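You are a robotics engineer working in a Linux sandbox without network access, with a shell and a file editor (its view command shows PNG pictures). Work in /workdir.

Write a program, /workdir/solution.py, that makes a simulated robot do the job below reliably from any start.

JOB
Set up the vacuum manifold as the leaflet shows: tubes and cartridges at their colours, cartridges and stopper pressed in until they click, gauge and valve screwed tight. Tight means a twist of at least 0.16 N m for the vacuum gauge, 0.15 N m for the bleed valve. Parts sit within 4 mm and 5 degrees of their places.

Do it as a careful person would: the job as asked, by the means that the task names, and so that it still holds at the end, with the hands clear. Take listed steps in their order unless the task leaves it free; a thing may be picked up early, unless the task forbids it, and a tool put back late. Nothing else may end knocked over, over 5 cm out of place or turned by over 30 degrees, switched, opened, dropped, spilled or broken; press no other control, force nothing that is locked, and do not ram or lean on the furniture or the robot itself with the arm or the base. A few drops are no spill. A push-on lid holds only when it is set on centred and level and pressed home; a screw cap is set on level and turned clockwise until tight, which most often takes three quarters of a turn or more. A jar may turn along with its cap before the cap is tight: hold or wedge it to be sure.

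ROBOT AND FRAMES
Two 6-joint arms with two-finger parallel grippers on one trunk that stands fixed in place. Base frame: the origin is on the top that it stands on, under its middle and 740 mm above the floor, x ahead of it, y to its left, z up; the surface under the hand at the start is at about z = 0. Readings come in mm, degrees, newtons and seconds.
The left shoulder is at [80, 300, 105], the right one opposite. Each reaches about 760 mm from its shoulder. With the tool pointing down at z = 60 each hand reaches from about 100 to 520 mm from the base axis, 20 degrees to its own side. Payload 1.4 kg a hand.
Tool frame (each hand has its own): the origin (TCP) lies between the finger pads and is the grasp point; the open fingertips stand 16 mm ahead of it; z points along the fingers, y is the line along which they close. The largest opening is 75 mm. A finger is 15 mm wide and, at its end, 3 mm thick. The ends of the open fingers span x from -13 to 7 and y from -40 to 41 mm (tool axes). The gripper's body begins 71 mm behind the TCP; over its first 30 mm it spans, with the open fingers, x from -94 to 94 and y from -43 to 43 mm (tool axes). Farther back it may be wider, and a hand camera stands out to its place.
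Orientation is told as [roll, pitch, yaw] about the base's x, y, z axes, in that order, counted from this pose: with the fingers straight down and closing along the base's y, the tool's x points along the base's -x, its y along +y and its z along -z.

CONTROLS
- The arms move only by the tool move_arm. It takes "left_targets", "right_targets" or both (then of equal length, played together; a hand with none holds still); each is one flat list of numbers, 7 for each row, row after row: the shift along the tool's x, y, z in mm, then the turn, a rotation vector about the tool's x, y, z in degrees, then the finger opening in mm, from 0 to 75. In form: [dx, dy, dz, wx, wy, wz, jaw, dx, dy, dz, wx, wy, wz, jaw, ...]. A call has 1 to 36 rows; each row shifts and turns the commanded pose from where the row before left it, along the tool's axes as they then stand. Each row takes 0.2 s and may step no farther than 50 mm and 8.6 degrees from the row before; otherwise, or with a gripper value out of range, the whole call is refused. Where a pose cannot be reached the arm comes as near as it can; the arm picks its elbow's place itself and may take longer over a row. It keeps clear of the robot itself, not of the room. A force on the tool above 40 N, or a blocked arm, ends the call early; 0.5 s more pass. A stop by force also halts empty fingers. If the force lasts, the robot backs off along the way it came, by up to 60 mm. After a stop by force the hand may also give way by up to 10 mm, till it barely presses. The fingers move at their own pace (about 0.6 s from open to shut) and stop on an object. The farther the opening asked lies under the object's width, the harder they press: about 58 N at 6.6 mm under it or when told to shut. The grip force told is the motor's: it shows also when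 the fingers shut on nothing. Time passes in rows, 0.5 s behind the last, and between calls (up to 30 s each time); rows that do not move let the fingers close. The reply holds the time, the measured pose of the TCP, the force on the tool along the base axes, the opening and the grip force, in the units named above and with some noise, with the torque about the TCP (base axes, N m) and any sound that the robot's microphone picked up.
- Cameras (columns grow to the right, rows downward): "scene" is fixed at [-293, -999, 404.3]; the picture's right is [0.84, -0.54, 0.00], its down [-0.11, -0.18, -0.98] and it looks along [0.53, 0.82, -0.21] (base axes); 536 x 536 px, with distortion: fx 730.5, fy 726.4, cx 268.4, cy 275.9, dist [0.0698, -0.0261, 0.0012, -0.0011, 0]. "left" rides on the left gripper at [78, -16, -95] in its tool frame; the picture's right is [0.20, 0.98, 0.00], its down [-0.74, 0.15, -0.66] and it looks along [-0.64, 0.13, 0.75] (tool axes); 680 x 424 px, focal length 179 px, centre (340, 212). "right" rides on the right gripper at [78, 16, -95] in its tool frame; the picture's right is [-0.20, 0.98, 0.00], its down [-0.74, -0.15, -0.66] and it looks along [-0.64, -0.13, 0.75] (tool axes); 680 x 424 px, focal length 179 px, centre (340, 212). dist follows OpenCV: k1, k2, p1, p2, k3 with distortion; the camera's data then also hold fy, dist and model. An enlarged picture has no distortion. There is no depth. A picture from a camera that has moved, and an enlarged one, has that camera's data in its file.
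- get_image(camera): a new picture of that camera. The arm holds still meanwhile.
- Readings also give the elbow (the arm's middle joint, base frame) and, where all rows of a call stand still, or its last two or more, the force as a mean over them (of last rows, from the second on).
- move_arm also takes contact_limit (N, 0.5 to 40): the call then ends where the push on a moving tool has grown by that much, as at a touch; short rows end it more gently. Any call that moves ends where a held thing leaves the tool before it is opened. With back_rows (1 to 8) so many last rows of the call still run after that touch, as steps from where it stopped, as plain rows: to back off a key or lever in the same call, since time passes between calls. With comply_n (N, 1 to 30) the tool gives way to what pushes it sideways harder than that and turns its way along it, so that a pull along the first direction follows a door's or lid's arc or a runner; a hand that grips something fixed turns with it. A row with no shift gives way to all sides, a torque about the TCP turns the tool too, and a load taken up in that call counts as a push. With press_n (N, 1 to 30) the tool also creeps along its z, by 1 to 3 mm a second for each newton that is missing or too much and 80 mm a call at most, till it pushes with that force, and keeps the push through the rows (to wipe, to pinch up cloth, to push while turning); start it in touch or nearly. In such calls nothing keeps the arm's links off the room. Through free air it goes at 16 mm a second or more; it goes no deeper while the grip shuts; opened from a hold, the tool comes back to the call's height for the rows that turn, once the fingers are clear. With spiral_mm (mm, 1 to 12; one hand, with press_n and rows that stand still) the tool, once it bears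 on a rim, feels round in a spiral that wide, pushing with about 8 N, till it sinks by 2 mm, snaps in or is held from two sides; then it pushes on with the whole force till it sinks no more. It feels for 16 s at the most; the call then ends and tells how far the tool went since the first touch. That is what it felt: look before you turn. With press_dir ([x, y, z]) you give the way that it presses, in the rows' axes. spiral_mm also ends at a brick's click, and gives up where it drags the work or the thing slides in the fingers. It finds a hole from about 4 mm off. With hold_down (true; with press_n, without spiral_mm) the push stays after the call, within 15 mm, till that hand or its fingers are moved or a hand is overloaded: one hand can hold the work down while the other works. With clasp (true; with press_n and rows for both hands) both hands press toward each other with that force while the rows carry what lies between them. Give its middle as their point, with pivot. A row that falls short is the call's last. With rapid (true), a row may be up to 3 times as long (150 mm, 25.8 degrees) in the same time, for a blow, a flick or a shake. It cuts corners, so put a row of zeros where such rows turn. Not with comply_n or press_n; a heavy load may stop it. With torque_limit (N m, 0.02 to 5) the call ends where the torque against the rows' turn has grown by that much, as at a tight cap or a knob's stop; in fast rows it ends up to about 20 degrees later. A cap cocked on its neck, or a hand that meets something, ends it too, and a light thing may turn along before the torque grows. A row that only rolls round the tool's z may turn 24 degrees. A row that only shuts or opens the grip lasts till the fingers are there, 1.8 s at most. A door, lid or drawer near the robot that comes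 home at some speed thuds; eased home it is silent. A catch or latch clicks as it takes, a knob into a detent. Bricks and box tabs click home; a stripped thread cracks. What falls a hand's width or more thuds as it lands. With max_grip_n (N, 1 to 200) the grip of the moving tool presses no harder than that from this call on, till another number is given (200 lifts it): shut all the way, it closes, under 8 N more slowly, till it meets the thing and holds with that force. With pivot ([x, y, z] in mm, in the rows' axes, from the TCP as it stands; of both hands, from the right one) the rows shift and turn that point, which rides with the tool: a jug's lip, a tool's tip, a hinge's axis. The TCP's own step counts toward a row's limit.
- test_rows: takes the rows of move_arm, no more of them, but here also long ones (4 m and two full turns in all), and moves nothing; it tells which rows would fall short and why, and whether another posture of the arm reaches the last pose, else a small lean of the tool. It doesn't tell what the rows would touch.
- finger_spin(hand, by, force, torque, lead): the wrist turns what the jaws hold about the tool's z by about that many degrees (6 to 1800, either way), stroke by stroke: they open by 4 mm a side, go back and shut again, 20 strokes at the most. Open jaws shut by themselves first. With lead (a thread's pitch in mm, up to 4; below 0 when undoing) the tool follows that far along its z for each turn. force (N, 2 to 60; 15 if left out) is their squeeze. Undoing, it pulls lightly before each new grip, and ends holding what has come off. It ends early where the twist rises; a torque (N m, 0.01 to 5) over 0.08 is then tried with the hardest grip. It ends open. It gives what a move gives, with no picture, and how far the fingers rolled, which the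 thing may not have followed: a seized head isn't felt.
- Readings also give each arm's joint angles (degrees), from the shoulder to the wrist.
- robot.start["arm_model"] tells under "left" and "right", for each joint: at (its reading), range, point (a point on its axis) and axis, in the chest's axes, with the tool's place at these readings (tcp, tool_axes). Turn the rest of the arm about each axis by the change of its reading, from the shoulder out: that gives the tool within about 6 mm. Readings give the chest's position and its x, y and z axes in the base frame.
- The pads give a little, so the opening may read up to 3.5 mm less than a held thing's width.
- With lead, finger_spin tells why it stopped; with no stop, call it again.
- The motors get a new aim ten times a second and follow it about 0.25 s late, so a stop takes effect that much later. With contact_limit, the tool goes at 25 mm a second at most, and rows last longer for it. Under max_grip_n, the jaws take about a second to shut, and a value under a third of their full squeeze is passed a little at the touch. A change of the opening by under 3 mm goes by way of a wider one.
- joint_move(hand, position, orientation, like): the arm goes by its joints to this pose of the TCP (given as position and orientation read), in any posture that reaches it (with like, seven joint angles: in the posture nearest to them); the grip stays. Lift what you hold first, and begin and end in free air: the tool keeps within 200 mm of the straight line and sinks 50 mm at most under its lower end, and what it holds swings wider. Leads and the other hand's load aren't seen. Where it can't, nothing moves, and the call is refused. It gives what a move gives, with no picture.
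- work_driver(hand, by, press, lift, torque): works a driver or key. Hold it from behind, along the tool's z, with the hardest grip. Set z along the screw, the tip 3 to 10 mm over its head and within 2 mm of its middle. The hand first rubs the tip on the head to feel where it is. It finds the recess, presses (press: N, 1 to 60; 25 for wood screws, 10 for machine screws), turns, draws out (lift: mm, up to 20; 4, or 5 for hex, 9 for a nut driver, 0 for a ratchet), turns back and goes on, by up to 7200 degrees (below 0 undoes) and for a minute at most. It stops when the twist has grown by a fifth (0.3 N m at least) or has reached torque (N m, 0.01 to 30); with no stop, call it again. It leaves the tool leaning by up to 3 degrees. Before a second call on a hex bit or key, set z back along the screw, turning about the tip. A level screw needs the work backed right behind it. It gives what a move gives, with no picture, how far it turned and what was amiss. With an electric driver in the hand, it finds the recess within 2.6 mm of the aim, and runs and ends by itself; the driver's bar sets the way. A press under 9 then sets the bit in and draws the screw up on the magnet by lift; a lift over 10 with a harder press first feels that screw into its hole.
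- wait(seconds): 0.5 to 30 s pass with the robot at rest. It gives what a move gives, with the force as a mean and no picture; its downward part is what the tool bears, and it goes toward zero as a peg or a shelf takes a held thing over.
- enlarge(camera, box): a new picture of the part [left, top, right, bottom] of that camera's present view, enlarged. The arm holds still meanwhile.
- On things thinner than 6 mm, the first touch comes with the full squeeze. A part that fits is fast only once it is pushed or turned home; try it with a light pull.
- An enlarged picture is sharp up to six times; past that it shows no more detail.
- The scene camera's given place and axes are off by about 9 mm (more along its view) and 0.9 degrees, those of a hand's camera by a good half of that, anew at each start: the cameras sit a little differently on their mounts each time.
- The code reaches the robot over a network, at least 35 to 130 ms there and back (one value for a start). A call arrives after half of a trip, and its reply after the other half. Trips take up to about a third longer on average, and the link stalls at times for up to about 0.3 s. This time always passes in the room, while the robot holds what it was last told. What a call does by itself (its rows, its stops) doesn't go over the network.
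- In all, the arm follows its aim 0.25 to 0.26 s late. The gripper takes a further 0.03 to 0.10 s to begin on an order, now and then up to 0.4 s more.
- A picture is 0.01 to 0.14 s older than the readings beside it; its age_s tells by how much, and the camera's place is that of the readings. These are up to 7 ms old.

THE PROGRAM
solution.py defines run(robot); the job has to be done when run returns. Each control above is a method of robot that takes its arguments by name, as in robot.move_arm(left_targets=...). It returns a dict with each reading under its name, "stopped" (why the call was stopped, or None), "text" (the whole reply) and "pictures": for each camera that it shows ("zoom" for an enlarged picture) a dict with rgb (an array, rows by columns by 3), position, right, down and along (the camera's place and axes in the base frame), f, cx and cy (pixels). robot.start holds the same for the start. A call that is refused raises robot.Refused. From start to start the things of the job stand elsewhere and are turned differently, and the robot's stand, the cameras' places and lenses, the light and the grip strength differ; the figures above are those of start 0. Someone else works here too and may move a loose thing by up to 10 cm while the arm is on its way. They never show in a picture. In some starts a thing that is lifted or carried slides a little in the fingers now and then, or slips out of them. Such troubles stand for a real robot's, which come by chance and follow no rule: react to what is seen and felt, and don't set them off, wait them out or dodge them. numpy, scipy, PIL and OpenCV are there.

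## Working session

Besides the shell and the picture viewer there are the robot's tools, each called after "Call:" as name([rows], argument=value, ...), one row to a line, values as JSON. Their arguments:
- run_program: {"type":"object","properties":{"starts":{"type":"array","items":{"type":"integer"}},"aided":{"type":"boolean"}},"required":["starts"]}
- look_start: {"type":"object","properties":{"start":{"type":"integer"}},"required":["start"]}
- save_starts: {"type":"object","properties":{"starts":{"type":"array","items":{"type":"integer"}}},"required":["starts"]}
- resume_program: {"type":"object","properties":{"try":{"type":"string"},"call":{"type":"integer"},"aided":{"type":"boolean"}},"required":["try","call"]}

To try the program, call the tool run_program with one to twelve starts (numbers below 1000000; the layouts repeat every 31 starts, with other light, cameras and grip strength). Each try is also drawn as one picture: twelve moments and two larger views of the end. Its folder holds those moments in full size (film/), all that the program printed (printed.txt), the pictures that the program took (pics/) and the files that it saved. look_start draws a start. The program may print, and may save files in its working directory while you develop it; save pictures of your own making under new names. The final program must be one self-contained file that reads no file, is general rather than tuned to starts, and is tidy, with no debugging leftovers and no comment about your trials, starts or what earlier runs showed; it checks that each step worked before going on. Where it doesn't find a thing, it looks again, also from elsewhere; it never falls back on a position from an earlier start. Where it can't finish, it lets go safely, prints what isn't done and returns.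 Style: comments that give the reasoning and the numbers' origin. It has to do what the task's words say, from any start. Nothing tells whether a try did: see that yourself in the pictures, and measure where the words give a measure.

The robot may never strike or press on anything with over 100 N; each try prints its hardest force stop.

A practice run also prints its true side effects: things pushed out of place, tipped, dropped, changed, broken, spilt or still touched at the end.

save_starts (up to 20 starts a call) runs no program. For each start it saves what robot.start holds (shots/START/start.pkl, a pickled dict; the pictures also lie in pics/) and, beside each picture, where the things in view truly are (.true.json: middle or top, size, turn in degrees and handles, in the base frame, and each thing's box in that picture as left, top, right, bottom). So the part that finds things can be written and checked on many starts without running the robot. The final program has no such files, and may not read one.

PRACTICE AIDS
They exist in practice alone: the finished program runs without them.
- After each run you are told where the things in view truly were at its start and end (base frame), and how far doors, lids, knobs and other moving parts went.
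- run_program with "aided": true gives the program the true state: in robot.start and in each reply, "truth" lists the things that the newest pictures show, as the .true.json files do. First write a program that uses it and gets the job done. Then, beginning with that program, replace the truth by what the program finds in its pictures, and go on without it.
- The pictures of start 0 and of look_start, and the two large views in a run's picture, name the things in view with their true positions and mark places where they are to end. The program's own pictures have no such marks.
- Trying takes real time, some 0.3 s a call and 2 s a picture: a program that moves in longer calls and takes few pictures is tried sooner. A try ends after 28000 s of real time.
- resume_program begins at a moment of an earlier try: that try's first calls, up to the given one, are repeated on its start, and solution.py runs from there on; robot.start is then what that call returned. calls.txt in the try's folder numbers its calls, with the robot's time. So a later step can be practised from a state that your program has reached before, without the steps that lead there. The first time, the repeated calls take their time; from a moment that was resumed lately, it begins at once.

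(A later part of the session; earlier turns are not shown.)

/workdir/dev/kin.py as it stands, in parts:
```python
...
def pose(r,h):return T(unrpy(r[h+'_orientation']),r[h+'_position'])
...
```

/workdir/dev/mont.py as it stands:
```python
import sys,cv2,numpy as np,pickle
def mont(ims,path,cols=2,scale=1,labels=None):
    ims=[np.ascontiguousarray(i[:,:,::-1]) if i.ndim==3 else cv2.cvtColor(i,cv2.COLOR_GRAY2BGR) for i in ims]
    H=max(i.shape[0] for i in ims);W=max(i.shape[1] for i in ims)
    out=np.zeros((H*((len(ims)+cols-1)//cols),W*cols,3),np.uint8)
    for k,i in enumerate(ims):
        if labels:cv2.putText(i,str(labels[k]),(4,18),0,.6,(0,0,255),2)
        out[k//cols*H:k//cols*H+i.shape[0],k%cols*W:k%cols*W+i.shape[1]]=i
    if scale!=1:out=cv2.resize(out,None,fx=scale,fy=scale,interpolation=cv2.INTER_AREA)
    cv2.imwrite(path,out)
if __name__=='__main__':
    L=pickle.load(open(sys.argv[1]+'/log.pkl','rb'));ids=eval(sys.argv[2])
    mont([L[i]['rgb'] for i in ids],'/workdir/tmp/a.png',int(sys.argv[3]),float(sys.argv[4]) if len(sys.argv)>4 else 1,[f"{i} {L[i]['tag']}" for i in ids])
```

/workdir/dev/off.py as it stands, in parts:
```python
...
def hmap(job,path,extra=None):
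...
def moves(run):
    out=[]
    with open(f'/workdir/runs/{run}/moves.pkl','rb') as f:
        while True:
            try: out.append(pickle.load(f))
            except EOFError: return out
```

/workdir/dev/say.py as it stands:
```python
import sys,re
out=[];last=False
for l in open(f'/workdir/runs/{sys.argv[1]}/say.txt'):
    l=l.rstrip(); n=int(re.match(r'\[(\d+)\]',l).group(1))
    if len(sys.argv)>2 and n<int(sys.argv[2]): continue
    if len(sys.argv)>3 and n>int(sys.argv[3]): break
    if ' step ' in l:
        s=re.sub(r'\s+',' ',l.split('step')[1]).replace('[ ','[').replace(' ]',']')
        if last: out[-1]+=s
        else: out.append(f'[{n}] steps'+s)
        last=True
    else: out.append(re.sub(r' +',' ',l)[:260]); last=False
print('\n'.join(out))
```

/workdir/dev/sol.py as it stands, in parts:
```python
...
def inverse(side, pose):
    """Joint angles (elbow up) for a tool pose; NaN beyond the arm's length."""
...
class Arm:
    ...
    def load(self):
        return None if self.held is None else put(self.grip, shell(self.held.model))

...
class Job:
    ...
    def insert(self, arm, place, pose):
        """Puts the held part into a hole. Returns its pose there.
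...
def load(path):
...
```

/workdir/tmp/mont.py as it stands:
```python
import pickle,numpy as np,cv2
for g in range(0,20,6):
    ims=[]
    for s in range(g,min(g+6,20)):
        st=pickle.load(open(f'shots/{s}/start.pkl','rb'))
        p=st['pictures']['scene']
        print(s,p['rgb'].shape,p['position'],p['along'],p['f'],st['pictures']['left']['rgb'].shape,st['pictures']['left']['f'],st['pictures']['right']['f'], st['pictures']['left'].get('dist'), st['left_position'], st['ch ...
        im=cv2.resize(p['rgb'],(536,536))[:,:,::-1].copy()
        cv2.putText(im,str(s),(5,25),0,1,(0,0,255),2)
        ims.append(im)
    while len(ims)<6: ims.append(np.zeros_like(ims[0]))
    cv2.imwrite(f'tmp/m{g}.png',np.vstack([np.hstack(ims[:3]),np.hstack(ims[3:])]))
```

Call:
run_program(starts=[1,2,3,4,5,6])

```text
start 1: the program ran to its end; ended at 1816 s after 1409 calls; force stops 0; side effects: none; picture: runs/025_start1/film.png
truly, at the start (base frame, mm): collection rack middle [288.0, 434.0, 53.0], turned 108.0 degrees; manifold lid middle [453.0, 384.0, 22.0], turned -86.0 degrees; red collection tube middle [497.0, -148.0, 54.0], turned -87.0 degrees; stopcock middle [140.0, 101.0, 6.0], turned 93.0 degrees; yellow collection tube middle [501.0, -235.0, 54.0], turned -87.0 degrees; stopcock middle [461.0, 157.0, 6.0], turned 125.0 degrees; green collection tube middle [493.0, -60.0, 54.0], turned -87.0 degrees; stopcock middle [524.0, -324.0, 6.0], turned 64.0 degrees; blue collection tube middle [499.0, -191.0, 54.0], turned -87.0 degrees; stopcock middle [135.0, -186.0, 6.0], turned -40.0 degrees; purple collection tube middle [495.0, -104.0, 54.0], turned -87.0 degrees; stopcock middle [214.0, 96.0, 6.0], turned 44.0 degrees; red cartridge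 middle [451.0, -194.0, 42.0], turned 93.0 degrees; yellow cartridge middle [419.0, 18.0, 9.0], turned -179.0 degrees; green cartridge middle [379.0, -294.0, 9.0], turned -89.0 degrees; blue cartridge middle [447.0, -106.0, 42.0], turned 93.0 degrees
truly, at the end (base frame, mm): collection rack middle [329.0, 111.0, 61.0], turned -90.0 degrees; manifold lid middle [453.0, 384.0, 22.0], turned -86.0 degrees; red collection tube middle [310.0, 195.0, 61.0], turned -11.0 degrees; stopcock middle [140.0, 101.0, 6.0], turned 93.0 degrees; yellow collection tube middle [309.0, 161.0, 61.0], turned -108.0 degrees; stopcock middle [461.0, 157.0, 6.0], turned 125.0 degrees; green collection tube middle [310.0, 128.0, 61.0], turned -92.0 degrees; stopcock middle [524.0, -324.0, 6.0], turned 64.0 degrees; blue collection tube middle [309.0, 94.0, 61.0], turned -38.0 degrees; stopcock middle [135.0, -186.0, 6.0], turned -40.0 degrees; purple collection tube middle [310.0, 59.0, 61.0], turned 25.0 degrees; stopcock middle [214.0, 96.0, 6.0], turned 44.0 degrees; red cartridge middle [451.0, -194.0, 42.0], turned 93.0 degrees; yellow cartridge middle [419.0, 18.0, 9.0], turned -179.0 degrees; green cartridge middle [379.0, -294.0, 9.0], turned -89.0 degrees; blue cartridge middle [447.0, -106.0, 42.0], turned 93.0 degrees
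missing [('tube', 'green'), ('tube', 'purple'), ('cartridge', 'red'), ('cartridge', 'blue'), ('cartridge', 'purple')] []
missing [('tube', 'green'), ('tube', 'purple'), ('cartridge', 'red'), ('cartridge', 'blue'), ('cartridge', 'purple')] []
CHECKPOINT found call 390 cpu 72 
503 the yellow tube does not show where it was left
missing [('tube', 'yellow')] []
missing [('tube', 'yellow')] []
missing [('tube', 'yellow')] []
891 the blue tube does not show where it was left
missing [('tube', 'yellow'), ('tube', 'blue')] []
missing [('tube', 'yellow'), ('tube', 'blue')] []
missing [('tube', 'yellow'), ('tube', 'blue')] []
1266 the green tube does not show where it was left
1351 the purple tube does not go into its hole
1401 the purple tube does not show where it was left
stopped: a part was not found
CHECKPOINT end call 1407 cpu 242 {'move_arm': (523, 1591, 6090), 'enlarge': (770, 680, 0), 'get_image': (114, 116, 0)}
not done: ['lid', 'gauge', 'valve', 'stopcock', 'stopcock', 'stopcock', 'yellow cartridge', 'stopper', 'stopcock', 'green cartridge', 'stopcock', 'red cartridge', 'blue cartridge', 'purple cartridge', 'yellow tube (not found)', 'blue tube (not found)'] rss 339

start 2: the program ran to its end; ended at 1269 s after 1028 calls; force stops 0; side effects: none; picture: runs/025_start2/film.png
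truly, at the start (base frame, mm): collection rack middle [235.0, 253.0, 53.0], turned -83.0 degrees; manifold lid middle [427.0, 267.0, 22.0], turned 72.0 degrees; red collection tube middle [446.0, -270.0, 54.0], turned -90.0 degrees; stopcock middle [506.0, -125.0, 6.0], turned 15.0 degrees; yellow collection tube middle [446.0, -358.0, 54.0], turned -90.0 degrees; stopcock middle [226.0, -42.0, 6.0], turned -176.0 degrees; green collection tube middle [446.0, -182.0, 54.0], turned -90.0 degrees; stopcock middle [148.0, -85.0, 6.0], turned 75.0 degrees; blue collection tube middle [446.0, -314.0, 54.0], turned -90.0 degrees; stopcock middle [221.0, 81.0, 6.0], turned 167.0 degrees; purple collection tube middle [446.0, -226.0, 54.0], turned -90.0 degrees; stopcock middle [418.0, 25.0, 6.0], turned -50.0 degrees; red cartridge middle [398.0, -314.0, 42.0], turned 90.0 degrees; yellow cartridge middle [379.0, -140.0, 9.0], turned -120.0 degrees; green cartridge middle [483.0, -410.0, 9.0], turned 118.0 degrees; blue cartridge middle [398.0, -226.0, 42.0], turned 90.0 degrees
truly, at the end (base frame, mm): collection rack middle [328.0, 10.0, 61.0], turned -90.0 degrees; manifold lid middle [427.0, 267.0, 22.0], turned 72.0 degrees; red collection tube middle [309.0, 96.0, 61.0], turned -10.0 degrees; yellow collection tube middle [309.0, 61.0, 61.0], turned -30.0 degrees; stopcock middle [226.0, -42.0, 6.0], turned -176.0 degrees; green collection tube middle [309.0, 27.0, 61.0], turned -180.0 degrees; stopcock middle [148.0, -85.0, 6.0], turned 75.0 degrees; blue collection tube middle [309.0, -6.0, 61.0], turned 1.0 degrees; stopcock middle [221.0, 81.0, 6.0], turned 167.0 degrees; purple collection tube middle [310.0, -41.0, 61.0], turned -1.0 degrees; stopcock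 middle [418.0, 25.0, 6.0], turned -50.0 degrees; red cartridge middle [398.0, -314.0, 42.0], turned 90.0 degrees; yellow cartridge middle [379.0, -140.0, 9.0], turned -120.0 degrees; green cartridge middle [483.0, -410.0, 9.0], turned 118.0 degrees; blue cartridge middle [398.0, -226.0, 42.0], turned 90.0 degrees; purple cartridge middle [398.0, -270.0, 42.0], turned 90.0 degrees
CHECKPOINT found call 109 cpu 21 
206 the green tube does not show where it was left
missing [('tube', 'green')] []
missing [('tube', 'green')] []
missing [('tube', 'green')] []
622 the purple tube does not show where it was left
664 the yellow tube does not show where it was left
missing [('tube', 'yellow'), ('tube', 'green')] []
missing [('tube', 'yellow'), ('tube', 'green')] []
missing [('tube', 'yellow'), ('tube', 'green')] []
stopped: a part was not found
CHECKPOINT end call 1026 cpu 184 {'move_arm': (344, 1045, 4235), 'enlarge': (594, 518, 0), 'get_image': (88, 91, 0)}
not done: ['lid', 'red cartridge', 'blue cartridge', 'purple cartridge', 'gauge', 'valve', 'stopcock', 'stopcock', 'stopcock', 'stopcock', 'yellow cartridge', 'stopcock', 'stopper', 'green cartridge', 'yellow tube (not found)', 'green tube (not found)'] rss 341

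start 3: the program ran to its end; ended at 871 s after 664 calls; force stops 0; side effects: none; picture: runs/025_start3/film.png
truly, at the start (base frame, mm): collection rack middle [187.0, 524.0, 53.0], turned -135.0 degrees; manifold lid middle [404.0, 504.0, 22.0], turned -97.0 degrees; red collection tube middle [487.0, 14.0, 54.0], turned -95.0 degrees; stopcock middle [476.0, 272.0, 6.0], turned 158.0 degrees; yellow collection tube middle [479.0, -73.0, 54.0], turned -95.0 degrees; stopcock middle [113.0, 77.0, 6.0], turned -130.0 degrees; green collection tube middle [495.0, 102.0, 54.0], turned -95.0 degrees; stopcock middle [586.0, -144.0, 6.0], turned 44.0 degrees; blue collection tube middle [483.0, -29.0, 54.0], turned -95.0 degrees; purple collection tube middle [491.0, 58.0, 54.0], turned -95.0 degrees; stopcock middle [489.0, -168.0, 6.0], turned 14.0 degrees; red cartridge middle [362.0, -119.0, 9.0], turned -26.0 degrees; yellow cartridge middle [353.0, 22.0, 9.0], turned 163.0 degrees; green cartridge middle [352.0, -250.0, 9.0], turned 141.0 degrees; blue cartridge middle [444.0, 63.0, 42.0], turned 85.0 degrees; purple cartridge middle [382.0, 54.0, 9.0], turned 22.0 degrees
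truly, at the end (base frame, mm): collection rack middle [325.0, 208.0, 61.0], turned -90.0 degrees; manifold lid middle [404.0, 505.0, 22.0], turned -97.0 degrees; red collection tube middle [307.0, 293.0, 61.0], turned -21.0 degrees; stopcock middle [476.0, 272.0, 6.0], turned 158.0 degrees; yellow collection tube middle [307.0, 259.0, 61.0], turned -41.0 degrees; stopcock middle [113.0, 77.0, 6.0], turned -130.0 degrees; green collection tube middle [306.0, 224.0, 61.0], turned -124.0 degrees; stopcock middle [586.0, -144.0, 6.0], turned 44.0 degrees; blue collection tube middle [307.0, 190.0, 61.0], turned -12.0 degrees; stopcock middle [164.0, -91.0, 6.0], turned 37.0 degrees; purple collection tube middle [307.0, 156.0, 61.0], turned -53.0 degrees; stopcock middle [489.0, -168.0, 6.0], turned 14.0 degrees; red cartridge middle [362.0, -119.0, 9.0], turned -26.0 degrees; yellow cartridge middle [353.0, 22.0, 9.0], turned 163.0 degrees; green cartridge middle [352.0, -250.0, 9.0], turned 141.0 degrees; blue cartridge middle [444.0, 63.0, 42.0], turned 85.0 degrees
CHECKPOINT found call 135 cpu 27 
147 the rack slipped out of the fingers
157 the rack does not show at its place
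166 the rack does not show at its place
172 the rack does not show at its place
341 the blue tube does not show where it was left
missing [('tube', 'blue')] []
missing [('tube', 'blue')] []
missing [('tube', 'blue')] []
656 the purple tube does not show where it was left
stopped: a part was not found
CHECKPOINT end call 662 cpu 114 {'move_arm': (285, 819, 2804), 'enlarge': (333, 327, 0), 'get_image': (44, 51, 0)}
not done: ['lid', 'blue cartridge', 'gauge', 'valve', 'stopcock', 'stopcock', 'stopcock', 'red cartridge', 'stopcock', 'yellow cartridge', 'stopper', 'stopcock', 'purple cartridge', 'green cartridge', 'blue tube (not found)'] rss 323

start 4: the program ran to its end; ended at 67 s after 46 calls; force stops 0; side effects: none; picture: runs/025_start4/film.png
truly, at the start (base frame, mm): collection rack middle [241.0, 400.0, 53.0], turned -129.0 degrees; manifold lid middle [431.0, 387.0, 22.0], turned -79.0 degrees; red collection tube middle [446.0, -170.0, 54.0], turned -90.0 degrees; yellow collection tube middle [446.0, -258.0, 54.0], turned -90.0 degrees; stopcock middle [157.0, -265.0, 6.0], turned -121.0 degrees; green collection tube middle [446.0, -82.0, 54.0], turned -90.0 degrees; stopcock middle [537.0, -165.0, 6.0], turned -15.0 degrees; blue collection tube middle [446.0, -214.0, 54.0], turned -90.0 degrees; stopcock middle [125.0, -167.0, 6.0], turned 127.0 degrees; purple collection tube middle [446.0, -126.0, 54.0], turned -90.0 degrees; stopcock middle [185.0, -7.0, 6.0], turned -148.0 degrees; red cartridge middle [398.0, -214.0, 42.0], turned 90.0 degrees; yellow cartridge middle [398.0, -82.0, 42.0], turned 90.0 degrees; green cartridge middle [412.0, -351.0, 9.0], turned -133.0 degrees; blue cartridge middle [355.0, -150.0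, 9.0], turned 5.0 degrees; purple cartridge middle [398.0, -170.0, 42.0], turned 90.0 degrees
truly, at the end (base frame, mm): collection rack middle [241.0, 400.0, 53.0], turned -129.0 degrees; manifold lid middle [431.0, 387.0, 22.0], turned -79.0 degrees; red collection tube middle [446.0, -170.0, 54.0], turned -90.0 degrees; stopcock middle [175.0, 177.0, 6.0], turned 147.0 degrees; yellow collection tube middle [446.0, -258.0, 54.0], turned -90.0 degrees; stopcock middle [157.0, -265.0, 6.0], turned -121.0 degrees; green collection tube middle [446.0, -82.0, 54.0], turned -90.0 degrees; stopcock middle [537.0, -165.0, 6.0], turned -15.0 degrees; blue collection tube middle [446.0, -214.0, 54.0], turned -90.0 degrees; stopcock middle [125.0, -167.0, 6.0], turned 127.0 degrees; purple collection tube middle [446.0, -126.0, 54.0], turned -90.0 degrees; stopcock middle [185.0, -7.0, 6.0], turned -148.0 degrees; red cartridge middle [398.0, -214.0, 42.0], turned 90.0 degrees; yellow cartridge middle [398.0, -82.0, 42.0], turned 90.0 degrees; green cartridge middle [412.0, -351.0, 9.0], turned -133.0 degrees; blue cartridge middle [355.0, -150.0, 9.0], turned 5.0 degrees
stopped: no place to look from
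CHECKPOINT end call 46 cpu 18 {'move_arm': (14, 66, 299), 'enlarge': (26, 38, 0), 'get_image': (6, 10, 0)}
while withdrawing: the left arm has no clear way
while withdrawing: the right arm has no clear way
not done: ['lid', 'red tube (not found)', 'yellow tube (not found)', 'green tube (not found)', 'blue tube (not found)', 'purple tube (not found)', 'red cartridge (not found)', 'yellow cartridge (not found)', 'green cartridge (not found)', 'blue cartridge (not found)', 'purple cartridge (not found)', 'gauge (not found)', 'valve (not found)', 'stopcock (not found)', 'stopper (not found)', 'rack (not found)', 'tank (not found)'] rss 251

start 5: the program ran to its end; ended at 95 s after 44 calls; force stops 0; side effects: none; picture: runs/025_start5/film.png
truly, at the start (base frame, mm): collection rack middle [263.0, 102.0, 53.0], turned -6.0 degrees; manifold lid middle [346.0, 277.0, 22.0], turned -153.0 degrees; red collection tube middle [446.0, -370.0, 54.0], turned -90.0 degrees; stopcock middle [99.0, -473.0, 6.0], turned -27.0 degrees; yellow collection tube middle [446.0, -458.0, 54.0], turned -90.0 degrees; stopcock middle [169.0, -218.0, 6.0], turned 110.0 degrees; green collection tube middle [446.0, -282.0, 54.0], turned -90.0 degrees; stopcock middle [114.0, -404.0, 6.0], turned -63.0 degrees; blue collection tube middle [446.0, -414.0, 54.0], turned -90.0 degrees; stopcock middle [506.0, -311.0, 6.0], turned 33.0 degrees; purple collection tube middle [446.0, -326.0, 54.0], turned -90.0 degrees; stopcock middle [341.0, -471.0, 6.0], turned -5.0 degrees; red cartridge middle [398.0, -414.0, 42.0], turned 90.0 degrees; yellow cartridge middle [433.0, -125.0, 9.0], turned 177.0 degrees; green cartridge middle [380.0, -536.0, 9.0], turned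 171.0 degrees; blue cartridge middle [398.0, -326.0, 42.0], turned 90.0 degrees
truly, at the end (base frame, mm): collection rack middle [263.0, 102.0, 53.0], turned -6.0 degrees; manifold lid middle [346.0, 277.0, 22.0], turned -153.0 degrees; red collection tube middle [446.0, -370.0, 54.0], turned -90.0 degrees; stopcock middle [99.0, -473.0, 6.0], turned -27.0 degrees; yellow collection tube middle [446.0, -458.0, 54.0], turned -90.0 degrees; stopcock middle [169.0, -218.0, 6.0], turned 110.0 degrees; green collection tube middle [446.0, -282.0, 54.0], turned -90.0 degrees; stopcock middle [114.0, -404.0, 6.0], turned -63.0 degrees; blue collection tube middle [446.0, -414.0, 54.0], turned -90.0 degrees; stopcock middle [506.0, -311.0, 6.0], turned 33.0 degrees; purple collection tube middle [446.0, -326.0, 54.0], turned -90.0 degrees; stopcock middle [341.0, -471.0, 6.0], turned -5.0 degrees; red cartridge middle [398.0, -414.0, 42.0], turned 90.0 degrees; yellow cartridge middle [433.0, -125.0, 9.0], turned 177.0 degrees; green cartridge middle [380.0, -536.0, 9.0], turned 171.0 degrees; blue cartridge middle [398.0, -326.0, 42.0], turned 90.0 degrees
stopped: no place to look from
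CHECKPOINT end call 39 cpu 17 {'move_arm': (18, 81, 400), 'enlarge': (17, 24, 0), 'get_image': (4, 7, 0)}
while withdrawing: the left arm was stopped on its way: None
not done: ['rack', 'red tube (not found)', 'yellow tube (not found)', 'green tube (not found)', 'blue tube (not found)', 'purple tube (not found)', 'red cartridge (not found)', 'yellow cartridge (not found)', 'green cartridge (not found)', 'blue cartridge (not found)', 'purple cartridge (not found)', 'gauge (not found)', 'valve (not found)', 'stopcock (not found)', 'stopper (not found)', 'lid (not found)', 'stand (not found)', 'block (not found)', 'tank (not found)'] rss 266

start 6: the program ran to its end; ended at 362 s after 242 calls; force stops 0; side effects: none; picture: runs/025_start6/film.png
truly, at the start (base frame, mm): collection rack middle [195.0, 449.0, 53.0], turned 70.0 degrees; manifold lid middle [443.0, 391.0, 22.0], turned -89.0 degrees; red collection tube middle [446.0, -170.0, 54.0], turned -90.0 degrees; stopcock middle [295.0, 266.0, 6.0], turned -166.0 degrees; yellow collection tube middle [446.0, -258.0, 54.0], turned -90.0 degrees; stopcock middle [187.0, 267.0, 6.0], turned -97.0 degrees; green collection tube middle [446.0, -82.0, 54.0], turned -90.0 degrees; stopcock middle [566.0, -152.0, 6.0], turned 175.0 degrees; blue collection tube middle [446.0, -214.0, 54.0], turned -90.0 degrees; stopcock middle [348.0, -33.0, 6.0], turned 10.0 degrees; purple collection tube middle [446.0, -126.0, 54.0], turned -90.0 degrees; stopcock middle [165.0, -85.0, 6.0], turned -60.0 degrees; red cartridge middle [398.0, -214.0, 42.0], turned 90.0 degrees; yellow cartridge middle [473.0, 1.0, 9.0], turned -119.0 degrees; green cartridge middle [382.0, -343.0, 9.0], turned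 39.0 degrees; blue cartridge middle [398.0, -126.0, 42.0], turned 90.0 degrees
truly, at the end (base frame, mm): collection rack middle [259.0, 447.0, 53.0], turned 73.0 degrees; manifold lid middle [443.0, 391.0, 22.0], turned -89.0 degrees; red collection tube middle [446.0, -170.0, 54.0], turned -90.0 degrees; stopcock middle [295.0, 266.0, 6.0], turned -166.0 degrees; yellow collection tube middle [446.0, -258.0, 54.0], turned -90.0 degrees; stopcock middle [187.0, 267.0, 6.0], turned -97.0 degrees; green collection tube middle [446.0, -82.0, 54.0], turned -90.0 degrees; stopcock middle [566.0, -152.0, 6.0], turned 175.0 degrees; blue collection tube middle [446.0, -214.0, 54.0], turned -90.0 degrees; stopcock middle [348.0, -33.0, 6.0], turned 10.0 degrees; purple collection tube middle [446.0, -126.0, 54.0], turned -90.0 degrees; stopcock middle [165.0, -85.0, 6.0], turned -60.0 degrees; red cartridge middle [398.0, -214.0, 42.0], turned 90.0 degrees; yellow cartridge middle [473.0, 1.0, 9.0], turned -119.0 degrees; green cartridge middle [382.0, -343.0, 9.0], turned 39.0 degrees; blue cartridge middle [398.0, -126.0, 42.0], turned 90.0 degrees
missing [('tube', 'yellow'), ('cartridge', 'red'), ('cartridge', 'yellow'), ('cartridge', 'blue'), ('cartridge', 'purple')] []
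missing [('cartridge', 'yellow')] []
missing [('cartridge', 'yellow')] []
CHECKPOINT found call 242 cpu 57 
242 SKIP no grip takes the rack to its place [194. 448.  -1.]
stopped: skip
CHECKPOINT end call 242 cpu 57 {'move_arm': (79, 314, 1609), 'enlarge': (140, 129, 0), 'get_image': (23, 27, 0)}
while withdrawing: the left arm has no clear way
while withdrawing: the right arm has no clear way
not done: ['rack', 'lid', 'red tube', 'green tube', 'blue tube', 'purple tube', 'gauge', 'stopcock', 'stopcock', 'stopcock', 'stopcock', 'stopcock', 'valve', 'stopper', 'green cartridge', 'yellow tube', 'red cartridge', 'blue cartridge', 'purple cartridge', 'yellow cartridge (not found)'] rss 313
```

```bash
cd /workdir; for s in 4 5; do echo == $s; python3 dev/say.py 025_start$s | cut -c1-170; done
```

```text
== 4
[2] left fingers 0.96 [-4. -2.2 -7.1]
[4] right fingers 0.95 [-0.7 -3.8 4.2]
[9] fit 6 block g0.86 n293 p0.00 [ 284.8 -179.2 22.4]
[15] fit 11 block g0.98 n300 p0.00 [ 283.9 -173.2 -9.9]
[32] fit 24 lid g0.99 n461 p0.00 [427.8 389.1 -8.2]
[33] fit 25 rack g0.50 n567 p0.00 [238. 400.4 15.9]
[34] fit 26 rack g0.49 n569 p0.00 [238.4 400.8 14.7]
[41] fit 32 stand g0.84 n596 p0.00 [ 426.9 -169.9 4.1]
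[42] [57s l ] F [ 0.7 -1.1 3.4] T [0.02, -0.01, -0.07] e [ 20.5 -49.9 -18.5] [ 3.4 6.9 -14.3] w 0.0 left hand out of reach, approached as far as the arm can: row 34 (row 
[43] [59s l ] F [ 2.2 -0.6 -3.1] T [-0.07, 0.02, -0.05] e [ 15.9 -213.4 53.5] [-60.5 -99.3 12.5] w 0.0 left hand out of reach, approached as far as the arm can: row 8 (ro
[44] [64s l ] F [-0.2 0. -1.4] T [0.09, -0.03, 0.0] e [-102.1 56.8 117.8] [-40.7 -72. 85.5] w 0.0 left hand out of reach, approached as far as the arm can: row 18 (row 18
[45] [65s l ] F [ 0.8 -0.1 -0.6] T [0.06, -0.01, 0.0] e [-110.9 -297. 146.5] [ 69.8 134.8 -6.7] w 0.0 left hand out of reach, approached as far as the arm can: row 1 (row
[46] CHECKPOINT end
== 5
[2] left fingers 0.94 [ 2.5 -5.3 -10.4]
[4] right fingers 0.96 [-0.5 -2.1 4.5]
[10] fit 7 rack g0.89 n634 p0.00 [268.4 98.7 8.7]
[16] fit 12 rack g0.81 n626 p0.00 [278.1 105.2 -1.5]
[32] fit 19 tank g0.18 n296 p0.00 [ 509.5 -116.7 1.2]
[32] fit 20 tank g0.14 n167 p0.00 [ 510.2 -115.8 -1.9]
[32] fit 21 tank g0.25 n296 p0.00 [ 510.6 -117.4 -0.5]
[33] [68s l ] F [ 1.1 0.5 -3.5] T [-0.05, -0.07, -0.11] e [-52.1 205. 151.2] [-28.5 -33.4 51. ] w 0.0 left hand out of reach, approached as far as the arm can: row 14 (ro
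[34] [69s l ] F [ 0.6 2. -1.3] T [-0.05, 0.02, -0.04] e [-24.6 269.7 247.3] [-71.5 -47.3 65.6] w 0.0 left hand out of reach, approached as far as the arm can: row 4 (row 
[35] [71s l ] F [0.7 1.3 3. ] T [-0.05, 0.01, -0.03] e [24.9 57.8 69.6] [ 88.5 30.8 -27.5] w 0.0 left hand out of reach, approached as far as the arm can: row 2 (row 2: j
[36] [72s l ] F [-0.5 -0.1 0.1] T [-0.01, -0.01, 0.04] e [-28.9 275.6 228.2] [-71.2 -45.8 69.7] w 0.0 left hand out of reach, approached as far as the arm can: row 1 (row
[38] [76s l ] F [0.6 0.3 3.5] T [-0.01, 0.04, -0.08] e [ -3.5 168.7 -7.4] [69.1 9.5 16.8] w 0.0 left hand out of reach, approached as far as the arm can: row 3 (row 3: jo
[39] [78s l ] F [-0.7 1.4 1.4] T [-0.03, 0.06, -0.05] e [-30.2 363.6 144.2] [-20.1 -43.1 60.6] w 0.0 left hand out of reach, approached as far as the arm can: row 10 (row
[39] CHECKPOINT end
[40] [83s l ] F [ 1.4 -7.7 4.8] T [0.03, -0.08, -0.43] e [-117. 90.7 -8. ] [ 96.7 79.4 -40.8] w 0.0 left hand out of reach, approached as far as the arm can: row 5 (row 5
[41] [84s l ] F [ 6.8 -15.1 4.1] T [0.1, -0.08, -0.03] e [-115.6 153.2 21.6] [ 92.2 37.6 -32.7] w 0.0 left hand out of reach, approached as far as the arm can: row 1 (row
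[42] [85s l ] F [ 0.3 -7.8 0.1] T [0.07, -0.2, -0.39] e [-115.8 152.4 21.2] [ 92.4 39.2 -32.7] w 0.0 left hand out of reach, approached as far as the arm can: row 2 (row 
[43] [86s l ] F [ 2.8 -3.7 0.5] T [0.08, -0.18, -0.37] e [-116.6 151.7 20.5] [ 92.6 41.4 -32.9] w 0.0 left hand out of reach, approached as far as the arm can: row 2 (row
```

```bash
cd /workdir && grep -h "out of reach" runs/025_start4/say.txt runs/025_start5/say.txt | sed -n '1p;5p' | cut -c100-; python3 - <<'E'
import sys; sys.path.insert(0,'/workdir/dev')
from off import *
for r,c in (('025_start4',42),('025_start5',33)):
    for m in moves(r):
        if c-14<=m['call']<=c+1: print(m['call'],m['side'],m['q'].round(),inverse(m['side'],m['command']).round(),m['read'][:3,3].round())
    job=load(f'/workdir/runs/{r}/end.pkl')[0]
    print(job.calibration.terms[1].round(1),[(t.name,t.pose[:3,3].round()) for t in job.room.things], len(job.finder.overview))
    hmap(job,f'/tmp/w/h{r[-1]}.png')
import cv2
a=np.hstack([cv2.imread('/tmp/w/h4.png')[:,300:1200],cv2.imread('/tmp/w/h5.png')[:,300:1200]]); cv2.imwrite('/tmp/w/m.png',cv2.resize(a,None,fx=.6,fy=.6))
E
```

```text
] w 0.0 left hand out of reach, approached as far as the arm can: row 34 (row 34: the arm can't take that pose from this posture; short by 8.0 mm and 3.0 degrees)
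 ] w 0.0 left hand out of reach, approached as far as the arm can: row 14 (row 14: joint 4 at its end (1 is at the shoulder); short by 19.0 mm and 7.0 degrees)
35 -1 [  49.  -27.  114.   84.  132. -106.] [  48.  -28.  115.   83.  132. -107.] [ 286. -259.  249.]
42 1 [ 50. -44.  81.  76. 110.  14.] [-156.  -21.   84.  193.   81. -171.] [183. 227. 397.]
43 1 [-68. -43.  71.  89.  40. -36.] [-27. -22.  91.  82. 140. -99.] [188. 320. 418.]
[-0.5  0.1  0.4  0.3  1.1 -2.2  0.1  0.1  0.3  0.5 -0.3  0.9 -1.9 -0.  -0.   5.6 -0.7  2.5  0.  -0.  -0. ] [('block', array([ 280., -167.,    0.])), ('lid', array([430., 399.,  -0.])), ('stand', array([ 422., -173.,    0.]))] 6
21 -1 [  21.  -25.   99.   84.  142. -100.] [  21.  -25.   99.   83.  142. -100.] [ 292. -378.  343.]
26 -1 [ 66. -32. 103.  63. 129. -38.] [ 66. -32. 104.  63. 129. -39.] [ 256. -166.  310.]
27 -1 [ 61.  -9. 105.  32. 141. -97.] [ 61.  -9. 105.  31. 140. -97.] [364. -70. 313.]
29 -1 [  39.   25.   52.   67.  102. -103.] [  39.   25.   51.   68.  102. -103.] [494. -46. 282.]
31 -1 [ 46.  35.  34.  71. 112.  45.] [ 46.  35.  35.  71. 112.  45.] [434.  45. 259.]
33 1 [ 30. -36.  67.  84. 135. -40.] [ 62. -24.  91.  83. 118. -53.] [196. 381. 455.]
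34 1 [ 29. -29.  67.  87. 136. -55.] [ 76.  -4. 107.  82. 130. -90.] [231. 371. 449.]
[-0.   0.9  0.9 -0.  -0.4 -0.4  0.1  0.1  0.3  0.5  0.5  2.6 -2.2 -0.   0.  -0.6  1.3  3.7  0.   0.   0. ] [('rack', array([263., 100.,   0.]))] 4
```

View /tmp/w/m.png

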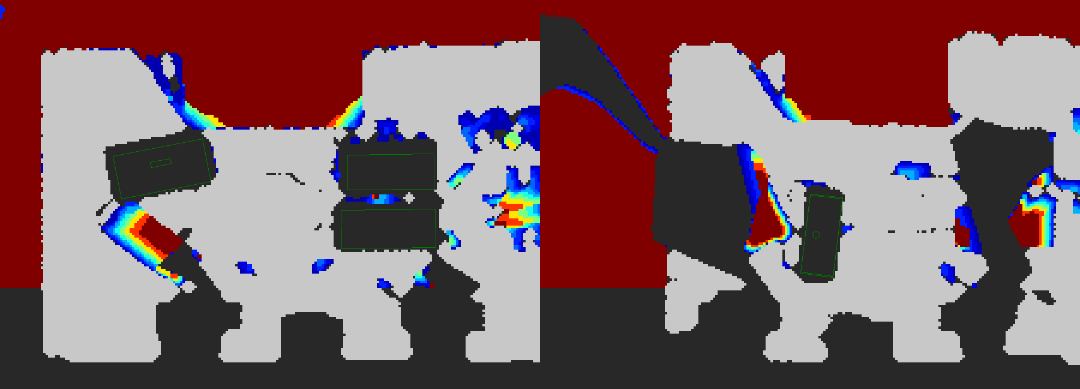

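```bash
cd /workdir && python3 dev/say.py 025_start6 | grep -vE "seed|\('" | cut -c1-100 | head -40; python3 - <<'E'
import sys; sys.path.insert(0,'/workdir/dev')
from off import *
ims=[]
ims.append(cv2.imread(glob.glob('/workdir/runs/025_start4/fit/0025*')[0]))
for f in sorted(glob.glob('/workdir/runs/025_start5/log/*.pkl')):
    d=pickle.load(open(f,'rb'))
    if d['meta']['f']<200: im=cv2.imdecode(d['png'],1)[...,::-1].copy(); cv2.putText(im,f[-8:-4],(4,20),0,.7,(0,255,255),2); ims.append(im)
ims=[cv2.resize(i,(680,424)) for i in ims]+[ims[1]*0]
cv2.imwrite('/tmp/w/m.png',np.vstack([np.hstack(ims[i:i+2]) for i in range(0,6,2)]))
E
```

```text
[2] left fingers 0.97 [-2.8 4.5 -8.9]
[4] right fingers 0.97 [0.7 4.1 8.4]
[9] fit 6 block g0.92 n378 p0.00 [ 246.2 -153.2 -6.1]
[15] fit 11 block g0.98 n332 p0.00 [ 263.2 -168.7 -8.2]
[21] fit 15 rack g0.98 n552 p0.00 [186.6 446.1 -3.1]
[33] fit 25 lid g1.00 n486 p0.00 [444.1 385.4 -3.4]
[34] fit 26 rack g0.91 n666 p0.00 [193.9 444. -0.7]
[41] fit 31 stand g0.88 n629 p0.00 [ 425.7 -167.8 3.5]
[42] fit 32 block g0.95 n462 p0.00 [ 265.6 -165.1 1.1]
[48] fit 37 lid g0.98 n586 p0.00 [442.6 392.5 -0.6]
[49] fit 38 rack g0.77 n411 p0.00 [195.4 446.4 -1.3]
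[55] fit 43 lid g1.00 n490 p0.00 [440.9 389.3 -2.8]
[56] fit 44 stand g0.78 n361 p0.00 [ 424.6 -169.9 1. ]
[73] fit 56 lid g0.99 n547 p0.00 [441.6 390.4 -0.8]
[74] fit 57 rack g0.96 n463 p0.00 [193.1 446.6 -1.1]
[77] fit 59 lid g0.98 n334 p0.00 [441.5 392.2 -2.4]
[78] fit 60 stand g0.74 n629 p0.00 [ 423.3 -170.1 -0.5]
[79] fit 61 block g0.87 n270 p0.00 [ 264.3 -168. -0.1]
[82] fit 63 rack g0.92 n510 p0.00 [193.1 447. -0.6]
[85] fit 65 stand g0.67 n629 p0.00 [ 424.1 -169.9 0.5]
[86] fit 66 block g0.74 n444 p0.00 [ 265.1 -168.4 0.8]
[86] fit 58 tank g0.84 n303 p0.00 [327.4 107.7 -1.4]
[86] fit 62 tank g0.79 n194 p0.00 [326.7 109.3 -1. ]
[86] fit 64 tank g0.85 n296 p0.00 [328.6 108.9 0. ]
[129] fit 89 stand g0.84 n458 p0.00 [ 421.5 -170.2 2.5]
[130] fit 90 block g0.90 n332 p0.00 [ 263.3 -168.7 1.6]
[131] fit 91 tank g0.86 n303 p0.00 [325.4 99.5 -12.5]
[137] fit 96 stand g0.93 n338 p0.00 [ 423.8 -170.5 0.9]
[138] fit 97 block g1.00 n319 p0.00 [ 265.2 -168.5 1.1]
[139] fit 98 tank g0.87 n229 p0.00 [326.2 108.8 1.8]
[145] fit 102 rack g0.07 n632 p0.00 [206.2 437.5 -3. ]
[157] fit 112 lid g1.00 n494 p0.00 [441.2 389.7 -1.1]
[158] fit 113 rack g0.06 n667 p0.00 [179.9 448. -6.3]
[159] fit 114 stand g0.83 n344 p0.00 [ 423.5 -170.9 0.3]
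[166] fit 120 stand g0.83 n608 p0.00 [ 421.5 -159.7 -0.9]
[167] fit 121 tank g0.94 n270 p0.00 [328. 112. -1.4]
[174] fit 126 stand g0.91 n627 p0.00 [ 425.7 -167.9 1.8]
[175] fit 127 block g0.99 n443 p0.00 [ 267.1 -166.5 2.1]
[182] fit 132 lid g0.98 n586 p0.00 [443.7 390.7 -0.7]
[183] fit 133 rack g0.09 n411 p0.00 [189.1 464.2 -13.8]
```

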